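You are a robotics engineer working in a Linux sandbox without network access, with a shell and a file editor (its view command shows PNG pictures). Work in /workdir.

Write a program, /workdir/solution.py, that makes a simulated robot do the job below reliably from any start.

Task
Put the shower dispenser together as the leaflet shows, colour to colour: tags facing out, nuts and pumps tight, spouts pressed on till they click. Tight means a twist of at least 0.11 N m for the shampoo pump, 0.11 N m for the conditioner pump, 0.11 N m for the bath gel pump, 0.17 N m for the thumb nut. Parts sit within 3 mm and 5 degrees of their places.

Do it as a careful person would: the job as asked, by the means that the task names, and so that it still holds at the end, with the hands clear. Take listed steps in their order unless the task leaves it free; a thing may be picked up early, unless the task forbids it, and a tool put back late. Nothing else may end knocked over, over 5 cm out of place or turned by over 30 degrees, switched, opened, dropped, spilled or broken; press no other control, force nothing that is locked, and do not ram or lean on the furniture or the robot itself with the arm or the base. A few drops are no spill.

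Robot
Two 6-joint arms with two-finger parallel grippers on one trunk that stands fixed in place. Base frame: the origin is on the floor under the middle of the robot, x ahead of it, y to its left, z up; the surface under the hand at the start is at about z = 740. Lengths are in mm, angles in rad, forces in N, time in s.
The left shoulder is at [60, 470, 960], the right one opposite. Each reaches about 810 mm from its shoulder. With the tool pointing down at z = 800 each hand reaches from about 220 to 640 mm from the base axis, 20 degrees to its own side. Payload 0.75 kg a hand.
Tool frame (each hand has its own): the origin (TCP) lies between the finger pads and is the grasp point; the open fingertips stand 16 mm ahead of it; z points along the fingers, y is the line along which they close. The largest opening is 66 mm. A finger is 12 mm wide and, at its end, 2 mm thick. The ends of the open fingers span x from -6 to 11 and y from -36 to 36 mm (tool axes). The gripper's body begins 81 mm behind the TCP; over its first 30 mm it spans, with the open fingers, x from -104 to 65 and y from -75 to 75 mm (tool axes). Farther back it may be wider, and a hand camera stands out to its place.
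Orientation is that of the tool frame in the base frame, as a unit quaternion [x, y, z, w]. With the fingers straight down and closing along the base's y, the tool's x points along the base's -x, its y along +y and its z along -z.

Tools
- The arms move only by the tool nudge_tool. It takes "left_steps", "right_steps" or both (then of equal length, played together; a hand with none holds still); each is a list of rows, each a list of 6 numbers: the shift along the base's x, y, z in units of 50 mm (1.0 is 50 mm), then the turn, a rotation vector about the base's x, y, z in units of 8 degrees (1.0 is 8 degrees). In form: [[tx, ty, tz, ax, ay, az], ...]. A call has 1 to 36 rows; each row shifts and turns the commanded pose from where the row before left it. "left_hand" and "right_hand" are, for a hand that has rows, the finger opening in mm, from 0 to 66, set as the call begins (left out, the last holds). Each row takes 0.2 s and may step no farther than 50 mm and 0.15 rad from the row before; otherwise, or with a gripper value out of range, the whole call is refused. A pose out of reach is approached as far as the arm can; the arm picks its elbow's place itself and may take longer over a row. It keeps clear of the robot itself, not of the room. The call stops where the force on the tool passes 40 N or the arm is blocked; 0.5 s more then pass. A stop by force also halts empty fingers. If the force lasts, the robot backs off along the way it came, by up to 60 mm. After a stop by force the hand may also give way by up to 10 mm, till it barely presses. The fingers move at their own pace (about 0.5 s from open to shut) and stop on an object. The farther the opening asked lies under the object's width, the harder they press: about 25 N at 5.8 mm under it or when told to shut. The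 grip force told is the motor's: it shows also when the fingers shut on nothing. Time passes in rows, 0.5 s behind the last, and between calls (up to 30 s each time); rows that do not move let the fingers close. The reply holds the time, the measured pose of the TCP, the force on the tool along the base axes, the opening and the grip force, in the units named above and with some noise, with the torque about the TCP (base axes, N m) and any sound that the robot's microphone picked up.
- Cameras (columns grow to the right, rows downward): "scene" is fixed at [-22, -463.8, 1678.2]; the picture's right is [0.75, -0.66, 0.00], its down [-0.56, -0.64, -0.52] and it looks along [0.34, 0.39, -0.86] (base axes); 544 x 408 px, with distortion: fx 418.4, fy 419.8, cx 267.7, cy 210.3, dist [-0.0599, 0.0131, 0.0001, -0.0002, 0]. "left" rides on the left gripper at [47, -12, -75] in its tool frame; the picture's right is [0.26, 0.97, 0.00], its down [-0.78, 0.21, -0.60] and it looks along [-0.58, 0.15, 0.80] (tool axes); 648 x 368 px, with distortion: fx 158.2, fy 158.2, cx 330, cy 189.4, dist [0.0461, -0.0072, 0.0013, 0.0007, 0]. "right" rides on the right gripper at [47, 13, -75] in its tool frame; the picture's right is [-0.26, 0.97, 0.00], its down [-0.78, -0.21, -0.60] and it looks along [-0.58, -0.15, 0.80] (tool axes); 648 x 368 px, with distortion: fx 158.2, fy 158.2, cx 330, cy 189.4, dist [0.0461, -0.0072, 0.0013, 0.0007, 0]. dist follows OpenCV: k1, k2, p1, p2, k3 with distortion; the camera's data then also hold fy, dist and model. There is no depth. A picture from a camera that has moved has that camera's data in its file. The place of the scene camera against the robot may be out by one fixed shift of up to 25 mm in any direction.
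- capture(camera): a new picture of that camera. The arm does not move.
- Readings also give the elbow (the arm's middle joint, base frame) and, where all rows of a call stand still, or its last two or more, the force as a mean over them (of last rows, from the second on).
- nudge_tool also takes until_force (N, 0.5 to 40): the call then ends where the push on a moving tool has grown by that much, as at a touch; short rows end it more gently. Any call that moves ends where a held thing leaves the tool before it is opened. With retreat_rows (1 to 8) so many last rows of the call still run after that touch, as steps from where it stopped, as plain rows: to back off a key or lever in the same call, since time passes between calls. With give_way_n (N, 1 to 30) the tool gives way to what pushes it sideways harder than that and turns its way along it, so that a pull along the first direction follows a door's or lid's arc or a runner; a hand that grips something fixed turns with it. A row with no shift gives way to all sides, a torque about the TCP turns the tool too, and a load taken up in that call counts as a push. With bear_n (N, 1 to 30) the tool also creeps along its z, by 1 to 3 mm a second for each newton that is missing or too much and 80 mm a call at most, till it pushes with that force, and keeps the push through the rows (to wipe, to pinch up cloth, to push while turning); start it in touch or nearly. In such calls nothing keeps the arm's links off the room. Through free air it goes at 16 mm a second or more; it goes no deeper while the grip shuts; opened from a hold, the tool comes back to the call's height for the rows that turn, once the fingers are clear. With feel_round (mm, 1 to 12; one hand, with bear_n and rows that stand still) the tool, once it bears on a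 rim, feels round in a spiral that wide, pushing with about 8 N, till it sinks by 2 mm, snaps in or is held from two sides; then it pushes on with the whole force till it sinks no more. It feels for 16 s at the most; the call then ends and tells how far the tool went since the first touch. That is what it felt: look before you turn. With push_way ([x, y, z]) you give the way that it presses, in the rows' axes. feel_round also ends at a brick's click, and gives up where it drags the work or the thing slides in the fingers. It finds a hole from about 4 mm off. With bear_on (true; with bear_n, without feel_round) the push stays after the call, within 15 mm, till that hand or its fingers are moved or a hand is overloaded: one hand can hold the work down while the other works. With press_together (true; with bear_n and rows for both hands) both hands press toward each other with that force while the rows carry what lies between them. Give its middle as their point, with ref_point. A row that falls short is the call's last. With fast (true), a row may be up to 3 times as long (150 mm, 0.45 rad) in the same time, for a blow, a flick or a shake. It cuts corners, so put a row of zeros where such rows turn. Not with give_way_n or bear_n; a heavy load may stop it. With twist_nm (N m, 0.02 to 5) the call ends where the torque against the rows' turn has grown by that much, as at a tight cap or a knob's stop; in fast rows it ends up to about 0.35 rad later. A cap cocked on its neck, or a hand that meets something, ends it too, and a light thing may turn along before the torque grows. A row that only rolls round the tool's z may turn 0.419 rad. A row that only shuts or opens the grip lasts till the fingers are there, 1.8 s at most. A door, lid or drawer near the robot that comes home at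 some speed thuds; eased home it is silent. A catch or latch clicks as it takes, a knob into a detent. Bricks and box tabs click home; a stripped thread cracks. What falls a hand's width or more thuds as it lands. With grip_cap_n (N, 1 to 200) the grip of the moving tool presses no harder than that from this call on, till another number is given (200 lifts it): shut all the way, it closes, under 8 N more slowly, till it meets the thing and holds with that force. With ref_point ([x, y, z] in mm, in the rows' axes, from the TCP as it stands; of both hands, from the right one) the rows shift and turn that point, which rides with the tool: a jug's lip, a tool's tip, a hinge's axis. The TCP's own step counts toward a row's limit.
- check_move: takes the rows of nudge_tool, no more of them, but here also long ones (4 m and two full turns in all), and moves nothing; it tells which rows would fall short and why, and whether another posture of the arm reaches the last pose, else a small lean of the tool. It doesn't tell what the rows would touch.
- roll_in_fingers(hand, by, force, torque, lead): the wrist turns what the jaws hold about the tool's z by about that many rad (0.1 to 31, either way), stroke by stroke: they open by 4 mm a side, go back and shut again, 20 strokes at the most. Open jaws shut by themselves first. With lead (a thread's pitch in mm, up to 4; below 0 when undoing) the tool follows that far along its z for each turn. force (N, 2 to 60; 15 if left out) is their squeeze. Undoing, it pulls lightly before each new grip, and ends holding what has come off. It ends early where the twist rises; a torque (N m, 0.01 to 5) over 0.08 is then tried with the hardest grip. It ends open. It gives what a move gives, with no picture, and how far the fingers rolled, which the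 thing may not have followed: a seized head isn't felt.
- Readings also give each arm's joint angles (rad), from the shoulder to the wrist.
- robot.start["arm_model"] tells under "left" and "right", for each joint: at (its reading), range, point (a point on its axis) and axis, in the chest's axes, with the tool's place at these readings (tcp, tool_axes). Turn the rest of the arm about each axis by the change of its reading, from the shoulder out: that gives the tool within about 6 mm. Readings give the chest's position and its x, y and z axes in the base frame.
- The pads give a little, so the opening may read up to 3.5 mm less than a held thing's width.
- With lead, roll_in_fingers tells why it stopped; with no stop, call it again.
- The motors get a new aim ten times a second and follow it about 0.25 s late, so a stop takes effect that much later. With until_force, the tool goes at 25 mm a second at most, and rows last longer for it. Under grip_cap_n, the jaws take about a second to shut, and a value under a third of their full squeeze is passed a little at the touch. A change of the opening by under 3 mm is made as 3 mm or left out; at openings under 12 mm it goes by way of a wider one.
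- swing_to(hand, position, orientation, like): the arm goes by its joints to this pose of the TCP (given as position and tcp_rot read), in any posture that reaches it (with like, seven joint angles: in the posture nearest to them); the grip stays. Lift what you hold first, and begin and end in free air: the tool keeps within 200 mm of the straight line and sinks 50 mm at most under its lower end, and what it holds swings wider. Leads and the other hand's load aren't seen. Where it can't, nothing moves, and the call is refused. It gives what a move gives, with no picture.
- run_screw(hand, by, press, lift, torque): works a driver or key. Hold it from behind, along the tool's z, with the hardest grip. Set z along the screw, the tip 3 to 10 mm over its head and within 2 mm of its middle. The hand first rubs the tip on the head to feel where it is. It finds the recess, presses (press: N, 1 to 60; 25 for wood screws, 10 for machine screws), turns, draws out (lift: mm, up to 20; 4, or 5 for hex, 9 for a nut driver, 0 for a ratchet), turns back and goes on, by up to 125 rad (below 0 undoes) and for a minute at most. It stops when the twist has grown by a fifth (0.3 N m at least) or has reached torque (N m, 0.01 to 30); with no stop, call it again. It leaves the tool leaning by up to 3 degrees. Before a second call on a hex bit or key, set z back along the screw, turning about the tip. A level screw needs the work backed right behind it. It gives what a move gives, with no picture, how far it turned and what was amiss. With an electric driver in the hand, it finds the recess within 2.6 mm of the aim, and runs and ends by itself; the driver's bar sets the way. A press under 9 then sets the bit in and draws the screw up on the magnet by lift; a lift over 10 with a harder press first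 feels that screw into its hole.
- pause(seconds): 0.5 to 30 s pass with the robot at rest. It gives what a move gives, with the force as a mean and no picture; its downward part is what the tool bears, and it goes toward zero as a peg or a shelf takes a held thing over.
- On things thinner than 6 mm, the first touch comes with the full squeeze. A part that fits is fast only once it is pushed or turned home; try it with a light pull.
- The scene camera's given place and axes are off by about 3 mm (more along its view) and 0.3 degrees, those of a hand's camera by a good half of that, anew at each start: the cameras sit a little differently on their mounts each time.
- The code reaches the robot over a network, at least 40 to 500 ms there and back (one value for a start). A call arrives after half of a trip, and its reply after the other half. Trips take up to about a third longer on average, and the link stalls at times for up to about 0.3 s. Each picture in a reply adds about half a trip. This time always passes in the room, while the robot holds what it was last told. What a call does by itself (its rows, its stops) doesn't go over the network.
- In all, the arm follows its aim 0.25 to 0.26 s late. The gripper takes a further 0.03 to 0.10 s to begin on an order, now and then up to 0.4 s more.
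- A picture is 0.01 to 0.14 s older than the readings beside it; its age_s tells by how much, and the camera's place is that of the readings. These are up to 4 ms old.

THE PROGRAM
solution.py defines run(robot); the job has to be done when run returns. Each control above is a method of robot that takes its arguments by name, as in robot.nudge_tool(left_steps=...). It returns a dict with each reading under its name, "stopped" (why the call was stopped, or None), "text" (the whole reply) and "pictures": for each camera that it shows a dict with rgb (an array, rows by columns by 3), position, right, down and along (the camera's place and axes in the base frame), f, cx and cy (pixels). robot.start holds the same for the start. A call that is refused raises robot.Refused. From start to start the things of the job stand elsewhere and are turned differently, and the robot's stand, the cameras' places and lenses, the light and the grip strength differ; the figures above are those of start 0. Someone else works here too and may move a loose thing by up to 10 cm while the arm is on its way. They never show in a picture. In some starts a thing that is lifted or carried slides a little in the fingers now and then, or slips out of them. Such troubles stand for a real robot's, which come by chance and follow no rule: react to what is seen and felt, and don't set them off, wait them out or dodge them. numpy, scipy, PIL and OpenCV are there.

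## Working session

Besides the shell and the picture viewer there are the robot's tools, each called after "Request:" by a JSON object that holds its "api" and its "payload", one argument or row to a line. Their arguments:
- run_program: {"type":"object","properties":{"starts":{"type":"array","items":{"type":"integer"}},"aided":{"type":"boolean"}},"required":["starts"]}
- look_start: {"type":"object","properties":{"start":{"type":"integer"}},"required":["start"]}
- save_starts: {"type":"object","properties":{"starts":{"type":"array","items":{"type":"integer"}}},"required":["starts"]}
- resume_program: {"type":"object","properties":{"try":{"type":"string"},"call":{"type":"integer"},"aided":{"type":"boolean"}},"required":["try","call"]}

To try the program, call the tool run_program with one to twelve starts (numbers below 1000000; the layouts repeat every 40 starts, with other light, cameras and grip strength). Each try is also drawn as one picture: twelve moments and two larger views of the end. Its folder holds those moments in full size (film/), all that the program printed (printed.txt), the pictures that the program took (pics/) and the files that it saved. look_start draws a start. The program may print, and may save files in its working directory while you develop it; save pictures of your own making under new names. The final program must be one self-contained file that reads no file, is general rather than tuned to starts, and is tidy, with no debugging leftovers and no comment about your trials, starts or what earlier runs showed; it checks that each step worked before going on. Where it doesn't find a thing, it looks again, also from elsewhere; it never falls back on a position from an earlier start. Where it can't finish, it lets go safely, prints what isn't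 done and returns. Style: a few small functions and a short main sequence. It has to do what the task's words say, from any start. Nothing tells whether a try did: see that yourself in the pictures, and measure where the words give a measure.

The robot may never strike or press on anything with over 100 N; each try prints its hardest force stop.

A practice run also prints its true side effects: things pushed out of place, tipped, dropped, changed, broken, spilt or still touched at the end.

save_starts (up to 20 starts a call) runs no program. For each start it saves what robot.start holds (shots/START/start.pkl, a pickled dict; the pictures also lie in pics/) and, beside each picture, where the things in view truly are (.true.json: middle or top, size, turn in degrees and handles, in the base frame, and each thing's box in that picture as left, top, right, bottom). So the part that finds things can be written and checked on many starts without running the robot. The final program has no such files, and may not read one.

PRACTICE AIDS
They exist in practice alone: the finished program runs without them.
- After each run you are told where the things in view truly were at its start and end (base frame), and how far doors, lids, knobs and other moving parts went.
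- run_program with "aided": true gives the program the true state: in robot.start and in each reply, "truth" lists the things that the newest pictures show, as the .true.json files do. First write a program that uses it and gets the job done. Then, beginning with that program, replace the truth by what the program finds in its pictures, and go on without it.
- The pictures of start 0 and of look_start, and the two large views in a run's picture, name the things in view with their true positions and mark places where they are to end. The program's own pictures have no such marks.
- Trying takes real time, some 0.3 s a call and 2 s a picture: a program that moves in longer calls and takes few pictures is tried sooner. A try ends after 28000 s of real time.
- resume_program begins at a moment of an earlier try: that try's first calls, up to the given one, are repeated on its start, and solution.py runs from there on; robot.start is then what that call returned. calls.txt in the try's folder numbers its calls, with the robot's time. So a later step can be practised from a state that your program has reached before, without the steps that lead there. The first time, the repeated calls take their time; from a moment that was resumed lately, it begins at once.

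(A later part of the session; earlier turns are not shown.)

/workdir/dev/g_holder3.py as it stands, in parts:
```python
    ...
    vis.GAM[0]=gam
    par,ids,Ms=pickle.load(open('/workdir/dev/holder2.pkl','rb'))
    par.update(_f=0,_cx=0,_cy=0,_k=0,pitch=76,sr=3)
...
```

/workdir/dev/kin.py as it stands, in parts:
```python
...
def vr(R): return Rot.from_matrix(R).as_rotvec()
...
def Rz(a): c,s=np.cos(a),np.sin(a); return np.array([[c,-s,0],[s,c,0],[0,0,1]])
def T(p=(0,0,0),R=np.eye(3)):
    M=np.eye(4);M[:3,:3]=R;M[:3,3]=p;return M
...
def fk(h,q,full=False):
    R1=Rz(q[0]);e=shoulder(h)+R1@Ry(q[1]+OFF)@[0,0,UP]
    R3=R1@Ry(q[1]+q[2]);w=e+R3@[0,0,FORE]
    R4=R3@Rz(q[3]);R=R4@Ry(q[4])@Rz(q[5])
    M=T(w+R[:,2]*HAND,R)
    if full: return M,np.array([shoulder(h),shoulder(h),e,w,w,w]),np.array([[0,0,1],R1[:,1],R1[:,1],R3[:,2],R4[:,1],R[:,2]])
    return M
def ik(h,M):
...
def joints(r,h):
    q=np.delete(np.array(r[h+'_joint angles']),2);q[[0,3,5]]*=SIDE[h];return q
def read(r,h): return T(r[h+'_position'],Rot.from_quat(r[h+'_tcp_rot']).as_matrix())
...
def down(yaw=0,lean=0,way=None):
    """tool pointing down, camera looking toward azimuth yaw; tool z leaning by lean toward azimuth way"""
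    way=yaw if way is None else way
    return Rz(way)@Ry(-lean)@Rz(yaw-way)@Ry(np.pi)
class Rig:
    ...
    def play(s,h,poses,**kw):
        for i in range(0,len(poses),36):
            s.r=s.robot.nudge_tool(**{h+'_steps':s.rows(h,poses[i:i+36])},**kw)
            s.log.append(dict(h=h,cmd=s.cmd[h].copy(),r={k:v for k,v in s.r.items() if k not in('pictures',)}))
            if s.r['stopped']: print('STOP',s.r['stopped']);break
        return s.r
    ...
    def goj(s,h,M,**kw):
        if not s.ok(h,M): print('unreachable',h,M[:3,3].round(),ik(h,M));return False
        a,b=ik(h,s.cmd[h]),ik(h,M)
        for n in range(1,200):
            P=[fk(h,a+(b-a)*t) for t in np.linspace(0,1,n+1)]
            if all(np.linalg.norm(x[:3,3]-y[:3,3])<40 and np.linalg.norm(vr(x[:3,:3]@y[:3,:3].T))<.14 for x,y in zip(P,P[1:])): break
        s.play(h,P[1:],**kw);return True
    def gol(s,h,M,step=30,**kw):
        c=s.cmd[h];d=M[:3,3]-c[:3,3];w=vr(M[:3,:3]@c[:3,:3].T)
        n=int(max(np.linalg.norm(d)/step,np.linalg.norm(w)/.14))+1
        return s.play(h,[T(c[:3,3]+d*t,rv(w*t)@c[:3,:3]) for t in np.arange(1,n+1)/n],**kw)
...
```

View /workdir/view/a.png

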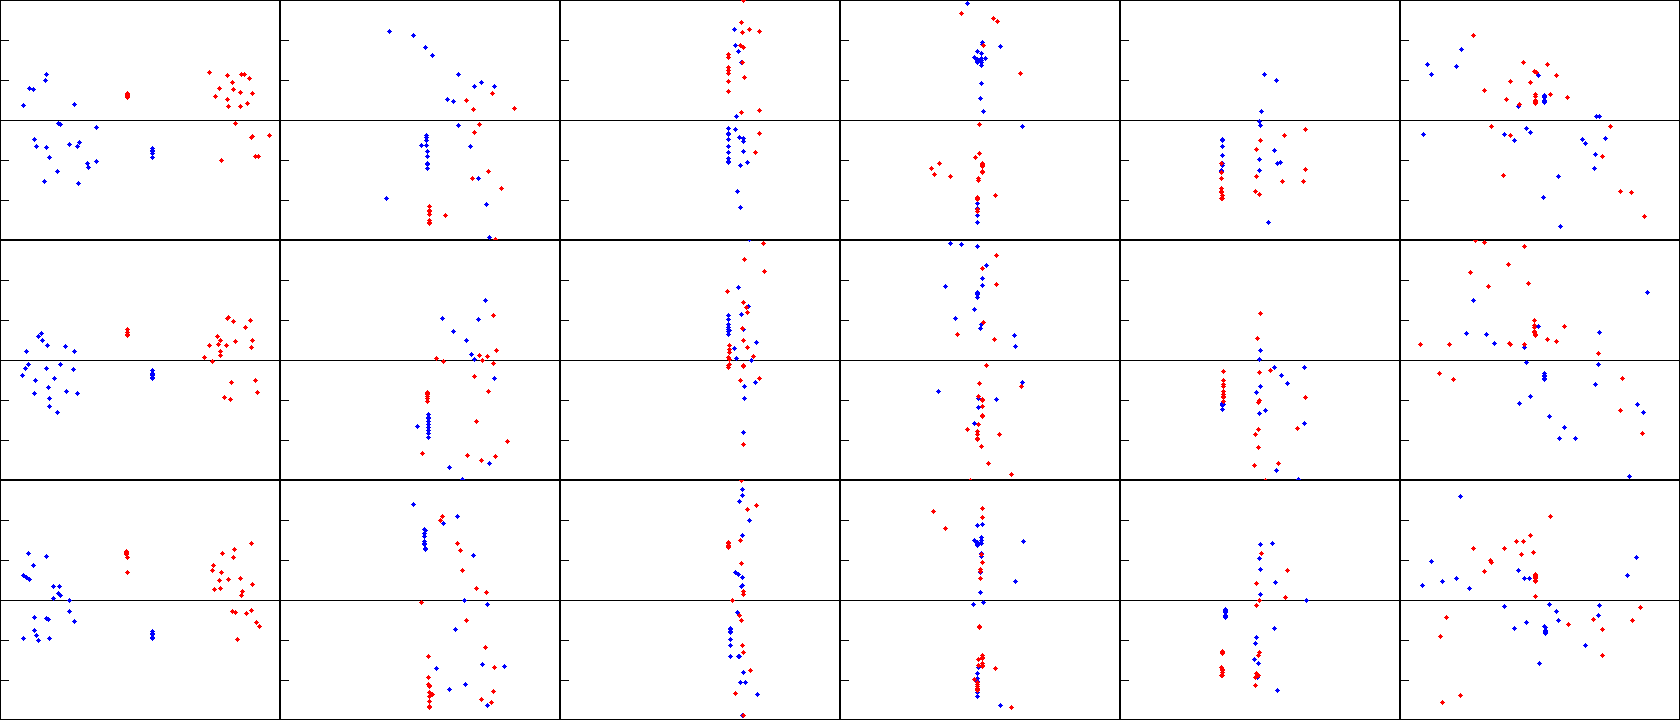

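View /workdir/view/b.png

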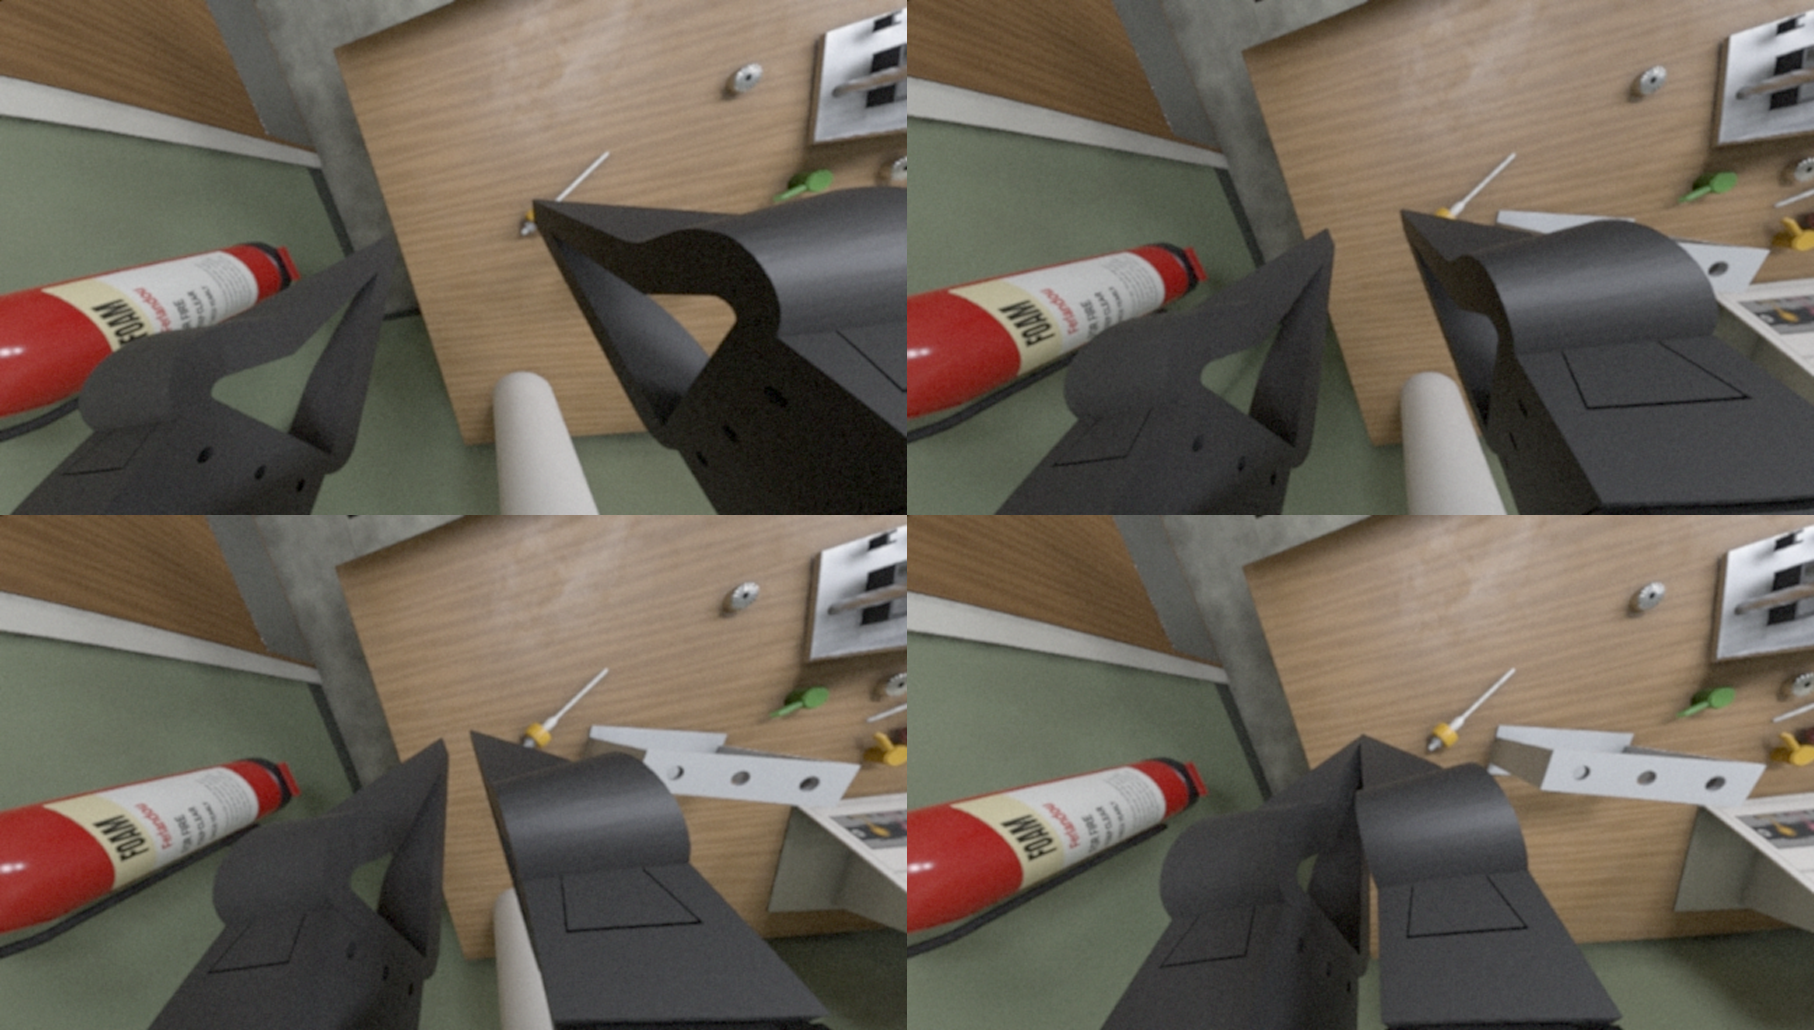

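```bash
cd /workdir; cat > solution.py <<'E'
import sys; sys.path.insert(0,'/workdir/dev')
from kin import *
D=np.radians
np.set_printoptions(precision=1,suppress=True,linewidth=170)
def run(robot):
    g=Rig(robot);h='right';f=open('out.txt','w')
    def rep(tag):
        M=read(g.r,h);c=g.cmd[h]
        print(tag,'%.1f'%g.r['time'],'pos',M[:3,3]-B[:3,3],'err',M[:3,3]-c[:3,3],np.degrees(vr(M[:3,:3]@c[:3,:3].T)),'lag',(ik(h,c)-ik(h,M))*1000,'F',np.array(g.r[h+'_wrist_force']),file=f)
    g.goj('left',T([300,560,1080],down(0)))
    B=T([380,-60,950],down(D(30)))
    g.goj(h,B);rep('go')
    for i in range(3): g.play(h,[g.cmd[h]]);rep('z1')
    g.play(h,[g.cmd[h]]*10);rep('z10')
    g.r=robot.pause(seconds=5);rep('pause')
    g.play(h,[g.cmd[h]]*10);rep('z10')
    for ax in (0,2):
      for sg in (1,-1):
        for i in range(7):
            d=np.zeros(3);d[ax]=sg*1.5;g.play(h,[T(d)@g.cmd[h]]);rep(f'{ax}{sg:+}')
    for st in (2,10,30):
      for sg in(1,-1):
        g.gol(h,T([0,0,29*sg])@g.cmd[h],st);rep(f'v{st}')
    g.gol(h,T([0,0,-20])@g.cmd[h],4,until_force=15);rep(f'uf')
    g.play(h,[g.cmd[h]]*3);rep('z3')
    g.play(h,[g.cmd[h]]*5,bear_n=5);rep('bear');print(g.r['text'][-400:],file=f)
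    g.play(h,[g.cmd[h]]*3);rep('z3')
E
```

```text
(no output)
```

Request:
{"api": "run_program", "payload": {
  "starts": [50]
}}

```text
start 50: the program ran to its end; ended at 80 s after 46 calls; force stops 0; side effects: none; picture: runs/007_start50/film.png
truly, at the start (base frame, mm): dispenser holder middle [383.0, 18.0, 809.0], turned -87.0 degrees; shampoo refill middle [473.0, 230.0, 809.0], turned 138.0 degrees; shampoo tag middle [389.0, 451.0, 762.0], turned -100.0 degrees; conditioner refill middle [466.0, 348.0, 809.0], turned 146.0 degrees; conditioner tag middle [361.0, 298.0, 762.0], turned -100.0 degrees; bath gel refill middle [646.0, 404.0, 809.0], turned -157.0 degrees; bath gel tag middle [375.0, 375.0, 762.0], turned -100.0 degrees; lock plate middle [268.0, 324.0, 755.0], turned -94.0 degrees; shampoo pump middle [510.0, 20.0, 751.0], turned -162.0 degrees; shampoo spout middle [490.0, -137.0, 750.0], turned 20.0 degrees; conditioner pump middle [593.0, 32.0, 751.0], turned -48.0 degrees; conditioner spout middle [244.0, -80.0, 750.0], turned 21.0 degrees; bath gel pump middle [429.0, -398.0, 751.0], turned 31.0 degrees; bath gel spout middle [568.0, -36.0, 750.0], turned -58.0 degrees; thumb nut middle [494.0, -34.0, 746.0], turned 157.0 degrees; thumb nut middle [356.0, -200.0, 746.0], turned 161.0 degrees
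truly, at the end (base frame, mm): dispenser holder middle [383.0, 18.0, 809.0], turned -87.0 degrees; shampoo refill middle [473.0, 230.0, 809.0], turned 138.0 degrees; shampoo tag middle [389.0, 451.0, 762.0], turned -100.0 degrees; conditioner refill middle [466.0, 348.0, 809.0], turned 146.0 degrees; conditioner tag middle [361.0, 298.0, 762.0], turned -100.0 degrees; bath gel refill middle [646.0, 404.0, 809.0], turned -157.0 degrees; bath gel tag middle [375.0, 375.0, 762.0], turned -100.0 degrees; lock plate middle [268.0, 324.0, 755.0], turned -94.0 degrees; shampoo pump middle [510.0, 20.0, 751.0], turned -162.0 degrees; shampoo spout middle [490.0, -137.0, 750.0], turned 20.0 degrees; conditioner pump middle [593.0, 32.0, 751.0], turned -48.0 degrees; conditioner spout middle [244.0, -80.0, 750.0], turned 21.0 degrees; bath gel pump middle [429.0, -398.0, 751.0], turned 31.0 degrees; bath gel spout middle [568.0, -36.0, 750.0], turned -58.0 degrees; thumb nut middle [494.0, -34.0, 746.0], turned 157.0 degrees; thumb nut middle [356.0, -200.0, 746.0], turned 161.0 degrees
```

```bash
cd /workdir; cat runs/007*/out.txt
```

```text
go 5.8 pos [-5.5 -3.9  1.1] err [-5.5 -3.9  1.1] [ 0.2  0.6 -0.2] lag [  0.4  24.5 -38.7 -10.9   9.9  -2.2] F [-4.9 -6.  -0.4]
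z1 7.0 pos [-4.5 -2.7  0.7] err [-4.5 -2.7  0.7] [0.3 0.7 0. ] lag [  1.1  18.7 -30.1 -12.4   8.2   2.5] F [-4.9 -6.  -1.2]
z1 8.3 pos [-4.4 -2.6  0.8] err [-4.4 -2.6  0.8] [0.3 0.7 0. ] lag [  1.2  18.1 -28.8 -12.4   7.5   2.5] F [-3.9 -4.3 -0.8]
z1 9.7 pos [-4.2 -2.5  0.8] err [-4.2 -2.5  0.8] [0.3 0.7 0. ] lag [  1.4  17.3 -27.3 -12.4   6.8   2.7] F [-3.3 -4.8 -0.2]
z10 12.8 pos [-3.8 -2.3  0.8] err [-3.8 -2.3  0.8] [0.3 0.7 0. ] lag [  1.7  15.5 -24.3 -12.4   5.6   3. ] F [-2.5 -4.2 -0.4]
pause 18.9 pos [-3.4 -2.2  0.6] err [-3.4 -2.2  0.6] [ 0.3  0.7 -0.1] lag [  2.2  14.1 -22.5 -12.4   5.2   1.6] F [-2.4 -2.3 -0.8]
z10 21.9 pos [-3.2 -2.3  0.4] err [-3.2 -2.3  0.4] [ 0.3  0.7 -0.1] lag [  2.7  13.8 -22.7 -12.4   5.7   2. ] F [-2.  -1.3  0.1]
0+1 23.1 pos [-2.9 -2.1  0.5] err [-4.4 -2.1  0.5] [ 0.3  0.6 -0.1] lag [  0.1  17.8 -29.3 -11.2   9.9  -0.6] F [-6.2 -6.8 -1.8]
0+1 24.4 pos [-1.3 -2.5  0.8] err [-4.3 -2.5  0.8] [0.3 0.7 0. ] lag [  1.2  17.7 -28.2 -12.4   7.2   2.5] F [-5.3 -6.  -2.8]
0+1 25.8 pos [ 0.  -2.8  1.1] err [-4.5 -2.8  1.1] [0.3 0.7 0. ] lag [  1.3  19.5 -30.3 -12.4   7.5   2.5] F [-5.2 -6.1 -1.2]
0+1 27.1 pos [ 2.6 -2.7  0. ] err [-3.4 -2.7  0. ] [0.3 0.6 0. ] lag [  2.4  17.3 -30.3 -11.2  11.2   3.5] F [-5.6 -6.1 -0.9]
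0+1 28.4 pos [ 3.4 -2.5 -0.2] err [-4.1 -2.5 -0.2] [0.3 0.6 0. ] lag [  1.1  18.6 -33.2 -11.2  12.9   2.2] F [-4.5 -5.5 -2. ]
0+1 29.8 pos [ 5.7 -2.2 -0.2] err [-3.3 -2.2 -0.2] [0.3 0.7 0. ] lag [  2.4  14.  -25.3 -12.4   7.9   3.5] F [-6.  -6.2 -1.5]
0+1 31.2 pos [ 6.5 -1.9  0.7] err [-4.  -1.9  0.7] [0.3 0.6 0. ] lag [  0.6  16.8 -27.1 -11.2   8.6   1.6] F [-5.  -7.  -1.1]
0-1 32.4 pos [ 6.9 -1.8  0.4] err [-2.1 -1.8  0.4] [0.3 0.6 0. ] lag [  3.3  10.9 -17.8 -11.2   5.1   4.3] F [0.8 0.5 0.9]
0-1 33.7 pos [ 6.5 -2.6 -1.7] err [-1.  -2.6 -1.7] [0.2 0.8 0. ] lag [  6.2   6.  -16.2 -11.9   4.    7.2] F [2.6 3.  1.5]
0-1 35.0 pos [ 6.1 -2.4 -2. ] err [ 0.1 -2.4 -2. ] [0.2 0.8 0. ] lag [  7.6   2.1 -10.3 -11.9   2.1   8.7] F [2.1 2.3 1.8]
0-1 36.2 pos [ 4.3 -2.4 -4.5] err [-0.2 -2.4 -4.5] [-0.1  0.9  0. ] lag [  6.8  -2.9 -10.1 -11.1   1.2   7.9] F [2.6 3.4 2.1]
0-1 37.5 pos [ 3.2 -3.1 -7.2] err [ 0.2 -3.1 -7.2] [-0.3  1.1  0. ] lag [  8.5  -6.5 -12.9 -11.9   3.3   9.8] F [3.4 4.1 0.9]
0-1 38.7 pos [ 1.3 -3.  -9.5] err [-0.2 -3.  -9.5] [-0.5  1.3  0. ] lag [  8.1 -10.5 -13.7 -12.7   3.6   9.5] F [4.5 5.2 2.2]
0-1 40.0 pos [  0.5  -3.6 -11.2] err [  0.5  -3.6 -11.2] [-0.7  1.5  0. ] lag [  9.6 -15.9  -9.9 -11.8  -0.2  10.9] F [4.3 6.5 1.6]
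2+1 41.3 pos [ -0.7  -3.3 -11.4] err [ -0.7  -3.3 -12.9] [-0.8  1.6  0. ] lag [  7.9 -15.7 -16.1 -13.1   4.1   9.3] F [-1.   0.5 -0.9]
2+1 42.5 pos [ -1.2  -3.6 -11. ] err [ -1.2  -3.6 -14. ] [-0.9  1.5  0. ] lag [  6.9 -14.6 -21.7 -11.5   7.4   8.2] F [ 0.  -1.9 -2.7]
2+1 43.7 pos [-1.5 -3.4 -9. ] err [ -1.5  -3.4 -13.5] [-0.9  1.5  0. ] lag [  6.2 -14.  -21.  -11.5   6.2   7.4] F [-1.5 -1.3 -1.7]
2+1 45.0 pos [-1.5 -3.2 -8.5] err [ -1.5  -3.2 -14.5] [-0.9  1.4  0. ] lag [  5.5 -13.5 -25.2 -10.3  11.5   6.6] F [ 1.3  0.3 -1.2]
2+1 46.4 pos [-1.8 -3.6 -7.4] err [ -1.8  -3.6 -14.9] [-0.9  1.7  0. ] lag [  6.4 -14.  -25.7 -12.7   9.3   7.7] F [-1.3 -1.8 -2.2]
2+1 47.6 pos [-1.8 -3.4 -5.2] err [ -1.8  -3.4 -14.2] [-0.9  1.5  0. ] lag [  5.8 -12.8 -25.5 -11.5   9.4   6.9] F [-1.7 -1.  -2. ]
2+1 49.0 pos [-1.5 -3.  -2.9] err [ -1.5  -3.  -13.4] [-0.9  1.5  0. ] lag [  5.7 -14.5 -19.8 -11.5   5.5   6.7] F [-1.3 -2.9 -2.5]
2-1 50.3 pos [-1.4 -2.8 -2.5] err [ -1.4  -2.8 -11.5] [-0.9  1.4  0. ] lag [  5.2 -13.6 -15.  -10.3   1.4   6.1] F [-0.1 -0.9 -1.7]
2-1 51.6 pos [-1.1 -2.4 -2.6] err [ -1.1  -2.4 -10.1] [-0.6  1.4  0. ] lag [  5.9 -12.  -13.1 -12.3   1.8   7. ] F [4.9 5.6 1.6]
2-1 52.8 pos [-1.4 -2.3 -3.6] err [-1.4 -2.3 -9.6] [-0.7  1.5  0. ] lag [  5.2 -14.   -8.  -11.9  -4.1   6.3] F [4.6 5.7 1.4]
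2-1 54.0 pos [-1.  -1.8 -3.9] err [-1.  -1.8 -8.4] [-0.4  1.2  0. ] lag [  5.1 -10.2 -10.5 -11.6   1.8   6.2] F [4.2 5.1 1.1]
2-1 55.4 pos [-1.5 -2.3 -6. ] err [-1.5 -2.3 -9. ] [-0.6  1.3  0. ] lag [  4.8  -9.9 -13.  -11.2   1.3   5.9] F [4.4 4.7 0.4]
2-1 56.6 pos [-1.7 -2.7 -8.4] err [-1.7 -2.7 -9.9] [-0.7  1.3  0. ] lag [  4.8 -11.  -14.2 -10.8   0.8   6. ] F [4.6 5.8 1.1]
2-1 57.8 pos [-1.7 -2.8 -8.5] err [-1.7 -2.8 -8.5] [-0.7  1.3  0. ] lag [  4.9 -10.2 -10.9 -10.8  -3.3   6.1] F [0.7 1.  0. ]
v2 62.0 pos [-1.4 -2.2 18.1] err [ -1.4  -2.2 -10.9] [-0.7  1.3  0.1] lag [  4.6 -10.5 -18.3 -10.7   4.4   6.8] F [-2.1 -3.8 -3.2]
v2 66.0 pos [-1.6 -2.1 -7.4] err [-1.6 -2.1 -7.4] [-0.4  1.2  0. ] lag [  4.5  -7.5 -11.8 -11.6   0.5   5.8] F [3.6 3.6 1.1]
v10 67.7 pos [-1.1 -1.9 18.9] err [ -1.1  -1.9 -10.1] [-0.6  1.3  0.1] lag [  4.9  -9.8 -16.8 -11.1   5.    7.1] F [-2.6 -3.5 -2.6]
v10 69.3 pos [-1.  -1.5 -5.3] err [-1.  -1.5 -5.3] [-0.3  1.   0. ] lag [  4.4  -6.6  -6.4 -10.8  -1.5   5.6] F [3.4 4.  0.9]
v30 70.7 pos [-1.6 -2.7 15. ] err [ -1.6  -2.7 -14. ] [-0.7  1.5  0.1] lag [  5.4  -9.8 -30.  -11.9  13.7   7.7] F [-1.6 -2.1 -2.1]
v30 72.0 pos [-1.3 -2.3 -6.8] err [-1.3 -2.3 -6.8] [-0.4  1.2  0. ] lag [  5.2  -7.4 -10.  -11.6  -1.4   6.5] F [3.8 4.8 1.2]
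uf 74.3 pos [ -1.7  -2.8 -23.4] err [-1.7 -2.8 -3.4] [-0.2  1.   0. ] lag [  5.5   0.6 -12.5 -12.5  -1.3   7.5] F [2.4 4.  0.7]
z3 76.0 pos [ -1.8  -3.  -23.8] err [-1.8 -3.  -3.8] [-0.2  0.9  0. ] lag [  4.5   1.6 -15.6  -9.7   1.2   6.2] F [2.1 2.5 1.7]
bear 78.0 pos [ -1.6  -2.4 -33.2] err [ -1.6  -2.4 -13.2] [0.2 0.5 0. ] lag [  4.1   1.  -46.3  -9.7  42.5   6.1] F [0.7 1.3 1.5]
7, 1.3, 1.5]
right_mean force: [1.97, 2.48, 1.69]
right_moment: [-0.12, 0.05, -0.03]
right_gripper_width: 66.0
right_grasp_force: 0.2
right_joint angles: [0.902, 0.62, 0.0, 1.131, 0.012, 1.395, 0.377]
right_elbow: [197.9, -295.2, 1170.0]
right joints allow a turn about the tool's z of: [2.618, -3.316]
chest position: [0.0, 0.1, 960.2]
chest axes: [[1.0, 0.0, 0.0], [0.0, 1.0, 0.0], [0.0, 0.0, 1.0]]
z3 79.7 pos [ -1.6  -2.6 -33.6] err [ -1.6  -2.6 -13.6] [ 0.2  0.5 -0.1] lag [  4.4   1.3 -48.3  -9.8  44.1   4.5] F [-0.5  0.6  0.7]
```

```bash
cd /workdir; cat >> dev/kin.py <<'E'
def jac(h,q):
    M,P,A=fk(h,q,True);return np.r_[np.cross(A,M[:3,3]-P).T,A.T]
def fused(r,h):
    q=joints(r,h);M=fk(h,q);A=read(r,h);w=np.array([10,10,10,700,700,700.])
    e=np.r_[A[:3,3]-M[:3,3],vr(A[:3,:3]@M[:3,:3].T)]*w;J=jac(h,q)*w[:,None]
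    return q+np.linalg.solve(J.T@J+np.eye(6)*1500**2,J.T@e)
E
cat > solution.py <<'E'
import sys; sys.path.insert(0,'/workdir/dev')
from kin import *
D=np.radians
np.set_printoptions(precision=1,suppress=True,linewidth=170)
def run(robot):
    g=Rig(robot);h='right';f=open('out.txt','w')
    def lag(): return (ik(h,g.cmd[h])-fused(g.r,h))*1000
    def step(d,n=1):
        q=ik(h,g.cmd[h]);g.play(h,[fk(h,q+d*(i+1)/n) for i in range(n)])
    g.goj('left',T([300,560,1080],down(0)))
    s=np.array([1,1,-1,1,1,1])*.001
    for k,B in enumerate([T([380,-60,950],down(D(30))),T([330,-400,930],down(0)),T([450,-400,950],down(0)),T([450,-60,1000],down(D(45),D(80)))]):
        g.goj(h,B)
        if k==0:
            step(-60*s,4);q0=fused(g.r,h)
            for sg in(1,-1):
                for i in range(9):
                    step(sg*5*s);print('  s',lag(),(fused(g.r,h)-q0)*1000,(joints(g.r,h)-fused(g.r,h))*1000,g.r[h+'_wrist_force'],file=f)
        for n in (2,8):
            step(-80*s,n);a=lag();step(0*s,3);a2=lag();step(80*s,n);b=lag();step(0*s,3);b2=lag()
            print(k,n,'band',abs(b-a)/2,abs(b2-a2)/2,'mid',(a+b)/2,file=f)
E
```

```text
(no output)
```

Request:
{"api": "run_program", "payload": {
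  "starts": [50,43],
  "aided": true
}}

```text
start 50: the program ran to its end; ended at 96 s after 55 calls; force stops 0; side effects: none; picture: runs/008_start50/film.png
truly, at the start (base frame, mm): dispenser holder middle [383.0, 18.0, 809.0], turned -87.0 degrees; shampoo refill middle [473.0, 230.0, 809.0], turned 138.0 degrees; shampoo tag middle [389.0, 451.0, 762.0], turned -100.0 degrees; conditioner refill middle [466.0, 348.0, 809.0], turned 146.0 degrees; conditioner tag middle [361.0, 298.0, 762.0], turned -100.0 degrees; bath gel refill middle [646.0, 404.0, 809.0], turned -157.0 degrees; bath gel tag middle [375.0, 375.0, 762.0], turned -100.0 degrees; lock plate middle [268.0, 324.0, 755.0], turned -94.0 degrees; shampoo pump middle [510.0, 20.0, 751.0], turned -162.0 degrees; shampoo spout middle [490.0, -137.0, 750.0], turned 20.0 degrees; conditioner pump middle [593.0, 32.0, 751.0], turned -48.0 degrees; conditioner spout middle [244.0, -80.0, 750.0], turned 21.0 degrees; bath gel pump middle [429.0, -398.0, 751.0], turned 31.0 degrees; bath gel spout middle [568.0, -36.0, 750.0], turned -58.0 degrees; thumb nut middle [494.0, -34.0, 746.0], turned 157.0 degrees; thumb nut middle [356.0, -200.0, 746.0], turned 161.0 degrees
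truly, at the end (base frame, mm): dispenser holder middle [383.0, 18.0, 809.0], turned -87.0 degrees; shampoo refill middle [473.0, 230.0, 809.0], turned 138.0 degrees; shampoo tag middle [389.0, 451.0, 762.0], turned -100.0 degrees; conditioner refill middle [466.0, 348.0, 809.0], turned 146.0 degrees; conditioner tag middle [361.0, 298.0, 762.0], turned -100.0 degrees; bath gel refill middle [646.0, 404.0, 809.0], turned -157.0 degrees; bath gel tag middle [375.0, 375.0, 762.0], turned -100.0 degrees; lock plate middle [268.0, 324.0, 755.0], turned -94.0 degrees; shampoo pump middle [510.0, 20.0, 751.0], turned -162.0 degrees; shampoo spout middle [490.0, -137.0, 750.0], turned 20.0 degrees; conditioner pump middle [593.0, 32.0, 751.0], turned -48.0 degrees; conditioner spout middle [244.0, -80.0, 750.0], turned 21.0 degrees; bath gel pump middle [429.0, -398.0, 751.0], turned 31.0 degrees; bath gel spout middle [568.0, -36.0, 750.0], turned -58.0 degrees; thumb nut middle [494.0, -34.0, 746.0], turned 157.0 degrees; thumb nut middle [356.0, -200.0, 746.0], turned 161.0 degrees
unreachable right [ 450.  -60. 1000.] [ 0.8  0.3  2.  -3.1  0.5  3.1]

start 43: the program ran to its end; ended at 89 s after 55 calls; force stops 0; side effects: none; picture: runs/008_start43/film.png
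truly, at the start (base frame, mm): dispenser holder middle [392.0, -31.0, 809.0], turned -88.0 degrees; shampoo refill middle [534.0, 307.0, 809.0], turned -105.0 degrees; shampoo tag middle [416.0, 359.0, 762.0], turned -112.0 degrees; conditioner refill middle [553.0, -21.0, 809.0], turned 81.0 degrees; conditioner tag middle [358.0, 215.0, 762.0], turned -112.0 degrees; bath gel refill middle [528.0, 154.0, 809.0], turned 64.0 degrees; bath gel tag middle [387.0, 287.0, 762.0], turned -112.0 degrees; lock plate middle [276.0, 266.0, 755.0], turned -85.0 degrees; shampoo pump middle [554.0, -161.0, 751.0], turned -162.0 degrees; shampoo spout middle [314.0, -464.0, 750.0], turned -21.0 degrees; conditioner pump middle [320.0, -212.0, 754.0], turned -38.0 degrees; conditioner spout middle [601.0, -341.0, 750.0], turned -151.0 degrees; bath gel pump middle [399.0, -525.0, 751.0], turned 158.0 degrees; bath gel spout middle [494.0, -493.0, 750.0], turned 67.0 degrees; thumb nut middle [284.0, 42.0, 746.0], turned -151.0 degrees; thumb nut middle [381.0, -224.0, 746.0], turned -113.0 degrees
truly, at the end (base frame, mm): dispenser holder middle [392.0, -31.0, 809.0], turned -88.0 degrees; shampoo refill middle [534.0, 307.0, 809.0], turned -105.0 degrees; shampoo tag middle [416.0, 359.0, 762.0], turned -112.0 degrees; conditioner refill middle [553.0, -21.0, 809.0], turned 81.0 degrees; conditioner tag middle [358.0, 215.0, 762.0], turned -112.0 degrees; bath gel refill middle [528.0, 154.0, 809.0], turned 64.0 degrees; bath gel tag middle [387.0, 287.0, 762.0], turned -112.0 degrees; lock plate middle [276.0, 266.0, 755.0], turned -85.0 degrees; shampoo pump middle [554.0, -161.0, 751.0], turned -162.0 degrees; shampoo spout middle [314.0, -464.0, 750.0], turned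 -21.0 degrees; conditioner pump middle [320.0, -212.0, 754.0], turned -38.0 degrees; conditioner spout middle [601.0, -341.0, 750.0], turned -151.0 degrees; bath gel pump middle [399.0, -525.0, 751.0], turned 158.0 degrees; bath gel spout middle [494.0, -493.0, 750.0], turned 67.0 degrees; thumb nut middle [284.0, 42.0, 746.0], turned -151.0 degrees; thumb nut middle [381.0, -224.0, 746.0], turned -113.0 degrees
unreachable right [ 450.  -60. 1000.] [ 0.8  0.3  2.  -3.1  0.5  3.1]
```

```bash
cd /workdir; cat runs/008*50/out.txt; grep band runs/008*43/out.txt
```

```text
  s [  6.1 -20.4 -17.3 -10.6   3.8   4.3] [-0.3 -1.8 10.2 -0.9 -7.9  0. ] [-1.  -0.4  0.4 -0.6  0.6 -0.2] [6.8, 7.8, 1.1]
  s [  8.7 -14.9 -18.9 -11.7   5.    8.2] [ 2.1 -2.3  6.8  5.2 -4.1  1.1] [ 0.6  0.1 -0.3  0.3 -0.2 -0.3] [-2.0, -1.3, -2.3]
  s [  4.6  -9.6 -23.5  -7.   10.3   4.2] [11.2 -2.6  6.4  5.4 -4.3 10.1] [ 0.6  0.4  0.2  0.   0.1 -0.3] [3.8, 3.6, 0.4]
  s [  6.4  -4.  -24.3  -8.8  11.    7.2] [14.4 -3.2  2.2 12.3 -0.1 12.2] [ 0.3 -1.  -0.6  0.2 -0.2 -0.3] [-1.8, -4.2, -1.4]
  s [  7.8   1.6 -23.4  -8.8   6.8   9.2] [18.  -3.8 -3.7 17.2  9.1 15.1] [ 0.8 -0.4  0.3  0.2  0.6 -0.3] [-3.1, -4.5, -2.5]
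  s [  9.3   6.1 -24.1  -9.1   9.4  12.4] [21.5 -3.3 -8.  22.5 11.5 17. ] [ 0.3 -0.9 -0.5 -0.1  0.2 -0.1] [-0.1, -1.1, -1.1]
  s [  8.5  11.2 -24.1  -9.1   8.1  12.3] [ 27.3  -3.4 -13.   27.6  17.8  22. ] [-0.6 -0.8  0.5 -0.1  0.9 -0.1] [-4.2, -5.8, -1.5]
  s [  7.9  15.2 -28.2  -9.8  11.9  13.1] [ 32.9  -2.4 -13.9  33.2  19.   26.2] [-0.2  0.2 -0.5  0.2 -0.3 -0.3] [-3.8, -3.9, -1.2]
  s [  9.   16.6 -25.9 -11.7   8.3  13.5] [ 36.8   1.2 -21.2  40.1  27.6  30.9] [ 0.9 -0.4 -0.3  0.3  0.1 -0. ] [-4.5, -6.8, -1.3]
  s [  3.8  10.2 -19.1 -16.7   1.9   8.4] [ 37.    2.6 -23.   40.2  29.   30.9] [ 0.7  0.1  0.5  0.3  0.7 -0.1] [-5.7, -5.6, -1.9]
  s [  0.3   5.4 -14.4 -14.8   2.3   5.2] [ 35.5   2.4 -22.7  33.3  23.6  29.1] [ 0.3  0.4  0.3  0.2  0.1 -0.2] [-1.5, 0.4, 0.2]
  s [ -0.4  -0.4 -14.6 -13.2   2.5   3.3] [ 31.2   3.2 -17.5  26.6  18.4  26. ] [-0.5 -0.4  0.1 -0.2  0.3 -0.1] [3.5, 4.2, 1.6]
  s [  3.6  -5.4 -14.7 -17.8   6.3   7.3] [ 22.2   3.2 -12.4  26.3   9.6  17. ] [-0.5 -0.4 -0.   0.2  0.1 -0.2] [2.8, 4.1, 1.0]
  s [  2.5 -10.1 -14.  -16.    3.    5.3] [18.3  2.9 -8.1 19.4  7.9 14. ] [ 0.4 -0.1  0.6  0.   0.8 -0.1] [4.6, 5.0, 1.0]
  s [  0.8 -14.9 -20.2 -15.2   8.6   2.4] [15.   2.7  3.1 13.6 -2.6 11.9] [-0.3  0.1  0.4 -0.2  0.3 -0.1] [4.1, 5.8, -0.2]
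  s [  2.9 -18.2 -17.8 -19.3   5.1   4.4] [ 7.9  1.   5.7 12.8 -4.2  4.9] [-0.1 -0.2 -0.2 -0.3 -0.1 -0.1] [1.5, 2.6, -0.3]
  s [  3.  -23.3 -16.3 -18.1   6.9   3.1] [  2.8   1.1   9.2   6.6 -11.    1.3] [-0.  -0.3 -0.7 -0.1 -0.3 -0.4] [5.8, 6.5, 0.3]
  s [  3.4 -22.8 -15.1 -18.    3.8   3. ] [ -2.6  -4.4  13.    1.5 -12.8  -3.7] [ 0.4  0.2  0.5 -0.   0.6 -0.4] [5.5, 6.6, 1.3]
0 2 band [ 2.8 22.3 13.4  4.7  8.7  1.5] [ 2.1 21.2 11.   4.3  6.6  1.4] mid [  2.8  -0.1 -23.3 -13.4   7.3   8.7]
0 8 band [ 2.  22.5  9.4  5.8  4.2  2.5] [ 1.2 21.1  7.4  5.3  3.4  2. ] mid [  4.3  -8.7  -9.9 -13.9  -0.9   9.8]
1 2 band [ 2.4 13.1  9.7  8.6  7.4  0.4] [ 0.3 11.6  7.   8.   5.3  2.3] mid [ 14.3  15.2  -6.3 -15.8 -13.3  24.9]
1 8 band [ 0.1 14.7  8.7  7.1  5.2  3.5] [ 0.5 12.9  7.2  4.6  4.4  3.4] mid [ 14.9  13.3  -3.9 -19.  -11.2  24.9]
2 2 band [ 5.7 19.8 10.   7.4  6.5  2.4] [ 3.  17.8  7.3  5.8  4.8  0. ] mid [ 10.9   0.7  -7.4 -16.4  -7.1  20. ]
2 8 band [ 1.4 15.9  6.4  5.4  6.1  0.9] [ 1.2 14.6  4.7  5.1  5.3  2.7] mid [ 10.    0.2  -4.1 -15.5  -7.4  17.5]
3 2 band [ 2.3 20.  11.   7.   7.6  0.1] [ 0.3 16.9  6.9  4.9  4.1  1.9] mid [ 13.    1.9  -5.4 -19.1  -8.5  20.6]
3 8 band [ 4.5 19.5  9.5  2.5  5.3  3.5] [ 4.  18.5  7.5  2.2  3.8  3.6] mid [  9.6   0.4  -6.4 -16.4  -7.9  15.1]
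0 2 band [ 1.4 23.2 13.3  7.2  5.5  2.6] [ 1.  22.5 11.8  3.3  5.2  2.5] mid [  2.2  -9.5 -14.4  -3.8   9.2   2.8]
0 8 band [ 2.1 21.8 10.6  5.7  4.8  2.2] [ 1.5 20.9  8.8  5.1  3.9  0.5] mid [  2.6 -11.8 -10.9  -5.2   7.7   0.7]
1 2 band [ 0.8 15.5 13.8  8.  10.4  0.8] [ 0.7 13.6 11.2  6.7  8.8  0.9] mid [ 0.6  6.  -1.  -3.4 -5.1  4.7]
1 8 band [ 2.3 12.8  8.8  4.9  6.   2.6] [ 0.9 12.   6.7  4.   3.8  1.9] mid [ 2.9  8.8 -5.2 -7.  -1.2  7.1]
2 2 band [ 2.6 20.6 14.   6.4  9.3  3.1] [ 2.1 17.4  8.8  3.8  4.2  2.4] mid [ 1.9 -7.  -2.  -4.2 -1.5  6.5]
2 8 band [ 1.4 16.5  9.5  6.3  5.8  2.7] [ 1.3 15.9  8.2  5.1  5.5  2.7] mid [ 1.6 -6.4 -1.7 -6.  -1.3  6. ]
3 2 band [ 2.2 21.5 14.   5.8  8.8  1.3] [ 1.3 17.4  8.1  3.7  3.5  0.3] mid [-0.2 -4.3 -5.4 -4.3  2.8  3.1]
3 8 band [ 1.9 16.9 10.5  4.4  6.   0.1] [ 1.5 16.3  9.   1.6  5.7  0.1] mid [ 3.6 -4.9 -4.  -7.6  2.1  8.3]
```

```bash
cd /workdir; cat > solution.py <<'E'
import sys; sys.path.insert(0,'/workdir/dev')
from kin import *
import re
D=np.radians
np.set_printoptions(precision=1,suppress=True,linewidth=170)
def run(robot):
    g=Rig(robot);h='right';f=open('out.txt','w')
    B=g.cmd[h].copy()
    def chk():
        o=[]
        for d in ([12,0,0],[0,-16,0],[0,0,10]):
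            t=robot.check_move(right_steps=[d+[0,0,0]])['text'];m=re.search(r'short by ([\d.]+)',t);o.append(m and m.group(1))
        return o
    def rep(tag,c=False):
        M=read(g.r,h);C=g.cmd[h]
        print(tag,'cmd',C[:3,3]-B[:3,3],'pos',M[:3,3]-B[:3,3],'lag',(ik(h,C)-fused(g.r,h))*1000,'F',np.array(g.r[h+'_wrist_force']),chk() if c else '',file=f)
    def st(d,n=1,**kw):
        c=g.cmd[h];g.play(h,[T(np.array(d)*(i+1)/n)@c for i in range(n)],**kw)
    rep('s',1)
    for i in range(4): st([0,.01,0]);rep('tiny',1)
    for i in range(12): st([0,.5,0]);rep('y.5')
    rep('e',1)
    for i in range(5): st([0,3,0],6);rep('y3/6')
    for i in range(4): 
        c=g.cmd[h];g.play(h,[T([0,3,0])@c]*3);rep('y3+0')
    for i in range(3):
        st([0,200,0],5);st([0,-200,0],5);rep('big',1)
    for i in range(3):
        st([100,0,-60],3);st([-100,0,60],3);rep('bigx',1)
    for i in range(3):
        c=g.cmd[h];g.gol(h,c@T(R=Rz(1.5)));g.gol(h,c);rep('roll',1)
E
```

```text
(no output)
```

Request:
{"api": "run_program", "payload": {
  "starts": [50],
  "aided": true
}}

```text
start 50: the program ran to its end; ended at 107 s after 88 calls; force stops 0; side effects: none; picture: runs/009_start50/film.png
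truly, at the start (base frame, mm): dispenser holder middle [383.0, 18.0, 809.0], turned -87.0 degrees; shampoo refill middle [473.0, 230.0, 809.0], turned 138.0 degrees; shampoo tag middle [389.0, 451.0, 762.0], turned -100.0 degrees; conditioner refill middle [466.0, 348.0, 809.0], turned 146.0 degrees; conditioner tag middle [361.0, 298.0, 762.0], turned -100.0 degrees; bath gel refill middle [646.0, 404.0, 809.0], turned -157.0 degrees; bath gel tag middle [375.0, 375.0, 762.0], turned -100.0 degrees; lock plate middle [268.0, 324.0, 755.0], turned -94.0 degrees; shampoo pump middle [510.0, 20.0, 751.0], turned -162.0 degrees; shampoo spout middle [490.0, -137.0, 750.0], turned 20.0 degrees; conditioner pump middle [593.0, 32.0, 751.0], turned -48.0 degrees; conditioner spout middle [244.0, -80.0, 750.0], turned 21.0 degrees; bath gel pump middle [429.0, -398.0, 751.0], turned 31.0 degrees; bath gel spout middle [568.0, -36.0, 750.0], turned -58.0 degrees; thumb nut middle [494.0, -34.0, 746.0], turned 157.0 degrees; thumb nut middle [356.0, -200.0, 746.0], turned 161.0 degrees
truly, at the end (base frame, mm): dispenser holder middle [383.0, 18.0, 809.0], turned -87.0 degrees; shampoo refill middle [473.0, 230.0, 809.0], turned 138.0 degrees; shampoo tag middle [389.0, 451.0, 762.0], turned -100.0 degrees; conditioner refill middle [466.0, 348.0, 809.0], turned 146.0 degrees; conditioner tag middle [361.0, 298.0, 762.0], turned -100.0 degrees; bath gel refill middle [646.0, 404.0, 809.0], turned -157.0 degrees; bath gel tag middle [375.0, 375.0, 762.0], turned -100.0 degrees; lock plate middle [268.0, 324.0, 755.0], turned -94.0 degrees; shampoo pump middle [510.0, 20.0, 751.0], turned -162.0 degrees; shampoo spout middle [490.0, -137.0, 750.0], turned 20.0 degrees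; conditioner pump middle [593.0, 32.0, 751.0], turned -48.0 degrees; conditioner spout middle [244.0, -80.0, 750.0], turned 21.0 degrees; bath gel pump middle [429.0, -398.0, 751.0], turned 31.0 degrees; bath gel spout middle [568.0, -36.0, 750.0], turned -58.0 degrees; thumb nut middle [494.0, -34.0, 746.0], turned 157.0 degrees; thumb nut middle [356.0, -200.0, 746.0], turned 161.0 degrees
```

```bash
cd /workdir; cat runs/009*50/out.txt
```

```text
s cmd [0. 0. 0.] pos [0. 0. 0.] lag [-0.3 -0.2  0.1  0.5  0.  -0.9] F [-0.3 -0.2 -0.1] ['438.0', None, '401.0']
tiny cmd [0. 0. 0.] pos [-0.1 -0.2  0.3] lag [-1.  -0.9  2.2  2.  -3.4 -1. ] F [-0.4 -1.9 -2.3] ['438.0', None, '401.0']
tiny cmd [0. 0. 0.] pos [-0.2  0.   0.5] lag [-1.3 -0.7  2.6  1.9 -3.2 -1. ] F [-1.  -1.4 -1.3] ['438.0', None, '401.0']
tiny cmd [0. 0. 0.] pos [-0.3  0.1  0.6] lag [-1.8 -1.1  3.5  2.1 -3.8 -1.1] F [-1.  -1.3 -1. ] ['438.0', None, '401.0']
tiny cmd [0. 0. 0.] pos [-0.3  0.1  0.7] lag [-1.7 -1.1  3.9  2.1 -4.3 -1.1] F [-0.7 -1.  -0.9] ['438.0', None, '401.0']
y.5 cmd [0.  0.5 0. ] pos [-0.3  0.2  0.8] lag [-1.3  0.5  1.9  2.1 -3.6 -0.2] F [-2.3 -1.9 -2.2] 
y.5 cmd [0. 1. 0.] pos [-0.3  0.3  0.9] lag [-0.9  1.7  0.8  2.3 -3.4  0.4] F [-1.6 -3.2 -1.3] 
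y.5 cmd [0.  1.5 0. ] pos [-0.5  0.5  0.9] lag [-0.7  3.3 -1.3  2.  -2.6  0.6] F [-0.5 -2.  -0.3] 
y.5 cmd [0. 2. 0.] pos [-0.5  0.6  1.2] lag [-0.1  5.2 -3.1  2.  -1.9  1.2] F [-2.4 -4.1 -2.1] 
y.5 cmd [0.  2.5 0. ] pos [-0.5  0.7  1.3] lag [ 0.4  6.7 -4.7  1.8 -1.3  1.8] F [-3.4 -3.2 -3.2] 
y.5 cmd [0. 3. 0.] pos [-0.5  0.9  1.4] lag [ 0.4  7.7 -6.1  2.3 -0.8  2.3] F [-1.9 -2.9 -2. ] 
y.5 cmd [0.  3.5 0. ] pos [-0.4  1.1  1.7] lag [ 0.9  9.  -6.8  2.4 -0.4  1.3] F [-1.8 -4.1 -3.8] 
y.5 cmd [0. 4. 0.] pos [-0.5  1.   1.8] lag [ 1.4 11.1 -9.2  2.5  0.2  1.9] F [-1.7 -4.5 -3.6] 
y.5 cmd [0.  4.5 0. ] pos [-0.1  2.3  1.8] lag [ 1.4  9.3 -6.9  2.3  1.3  2.7] F [-2.7 -3.9 -3.5] 
y.5 cmd [0. 5. 0.] pos [-0.9  3.1  2.7] lag [-0.3 10.  -4.5  1.8 -0.4  1.7] F [-2.5 -4.6 -2.9] 
y.5 cmd [0.  5.5 0. ] pos [-0.8  3.4  2.7] lag [ 0.1  9.9 -4.4  2.1 -1.3  2.3] F [-2.  -4.9 -3.2] 
y.5 cmd [0. 6. 0.] pos [-0.4  3.7  2.7] lag [ 1.  10.9 -5.9  2.2  0.2  3. ] F [-2.6 -4.  -1.7] 
e cmd [0. 6. 0.] pos [-0.4  3.7  2.7] lag [ 1.  10.9 -5.9  2.2  0.2  3. ] F [-2.6 -4.  -1.7] ['445.0', None, '406.0']
y3/6 cmd [0. 9. 0.] pos [-0.8  6.8  2.8] lag [-0.2 10.4 -5.   2.4 -0.5 -0. ] F [-2.2 -5.2 -3.3] 
y3/6 cmd [ 0. 12.  0.] pos [-0.1  9.7  1.6] lag [ 1.4 10.9 -9.8  2.5  4.2  1.5] F [-2.4 -5.7 -3.6] 
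y3/6 cmd [ 0. 15.  0.] pos [ 0.3 13.   1.8] lag [ 1.9  8.8 -6.5  2.4  2.   1.2] F [-3.  -5.  -2.5] 
y3/6 cmd [ 0. 18.  0.] pos [ 0.2 15.9  2.2] lag [ 1.6  9.2 -5.7  2.7  1.7  1.6] F [-3.2 -5.2 -4.7] 
y3/6 cmd [ 0. 21.  0.] pos [-0.6 18.9  2.7] lag [ 0.  10.6 -6.1  2.5  0.2  0.8] F [-2.4 -5.9 -3.8] 
y3+0 cmd [ 0. 24.  0.] pos [-0.5 21.9  2.5] lag [-0.1  9.7 -5.4  3.1 -0.4  1.1] F [-3.3 -6.2 -3.7] 
y3+0 cmd [ 0. 27.  0.] pos [-0.3 25.2  2.4] lag [ 0.   9.1 -5.1  2.9  1.1  0.6] F [-2.2 -5.  -3.1] 
y3+0 cmd [ 0. 30.  0.] pos [-0.5 29.   2.8] lag [-1.4  5.6  1.5  3.4 -2.8  0.6] F [-3.4 -6.4 -4.5] 
y3+0 cmd [ 0. 33.  0.] pos [-0.8 31.7  2.6] lag [-1.6  8.1 -3.2  3.3 -0.4 -0.8] F [-2.9 -6.4 -4.1] 
big cmd [ 0. 33.  0.] pos [  1.1 -85.6  -2.8] lag [ 169.4  354.3 -474.3    2.2  109.   171.3] F [2.8 4.4 3. ] ['372.0', '87.0', '369.0']
big cmd [ 0. 33.  0.] pos [  2.2 -84.8  -2. ] lag [ 170.7  350.4 -467.8    1.3  107.5  171.5] F [3.3 4.4 3.3] ['373.0', '87.0', '369.0']
big cmd [ 0. 33.  0.] pos [  2.7 -86.1  -2.2] lag [ 174.1  352.2 -470.3    1.5  107.4  175.4] F [3.1 3.3 2.6] ['373.0', '87.0', '369.0']
bigx cmd [ 0. 33.  0.] pos [  2.8 -87.9  -3.4] lag [ 179.3  362.8 -486.1   -1.   120.9  180. ] F [3.4 4.1 2. ] ['371.0', '87.0', '369.0']
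bigx cmd [ 0. 33.  0.] pos [  3.1 -86.3  -3. ] lag [ 177.1  357.8 -479.1   -1.   118.6  177.2] F [3.5 3.  1.5] ['372.0', '87.0', '369.0']
bigx cmd [ 0. 33.  0.] pos [  3.5 -86.   -3. ] lag [ 177.4  355.8 -477.    -0.9  118.1  177.2] F [2.7 4.  1.8] ['372.0', '87.0', '369.0']
roll cmd [ 0. 33.  0.] pos [  1.  -88.2  -3.1] lag [ 174.1  362.3 -484.6    2.   112.6  171. ] F [3.1 3.5 2.9] ['372.0', '87.0', '369.0']
roll cmd [ 0. 33.  0.] pos [  0.5 -88.9  -1.3] lag [ 175.   365.4 -482.1    0.5  108.   172.8] F [2.7 3.8 2.9] ['372.0', '87.0', '369.0']
roll cmd [ 0. 33.  0.] pos [  0.1 -88.7  -1.3] lag [ 173.4  366.8 -483.9    0.8  110.4  170.1] F [2.5 3.4 2.2] ['372.0', '87.0', '369.0']
```

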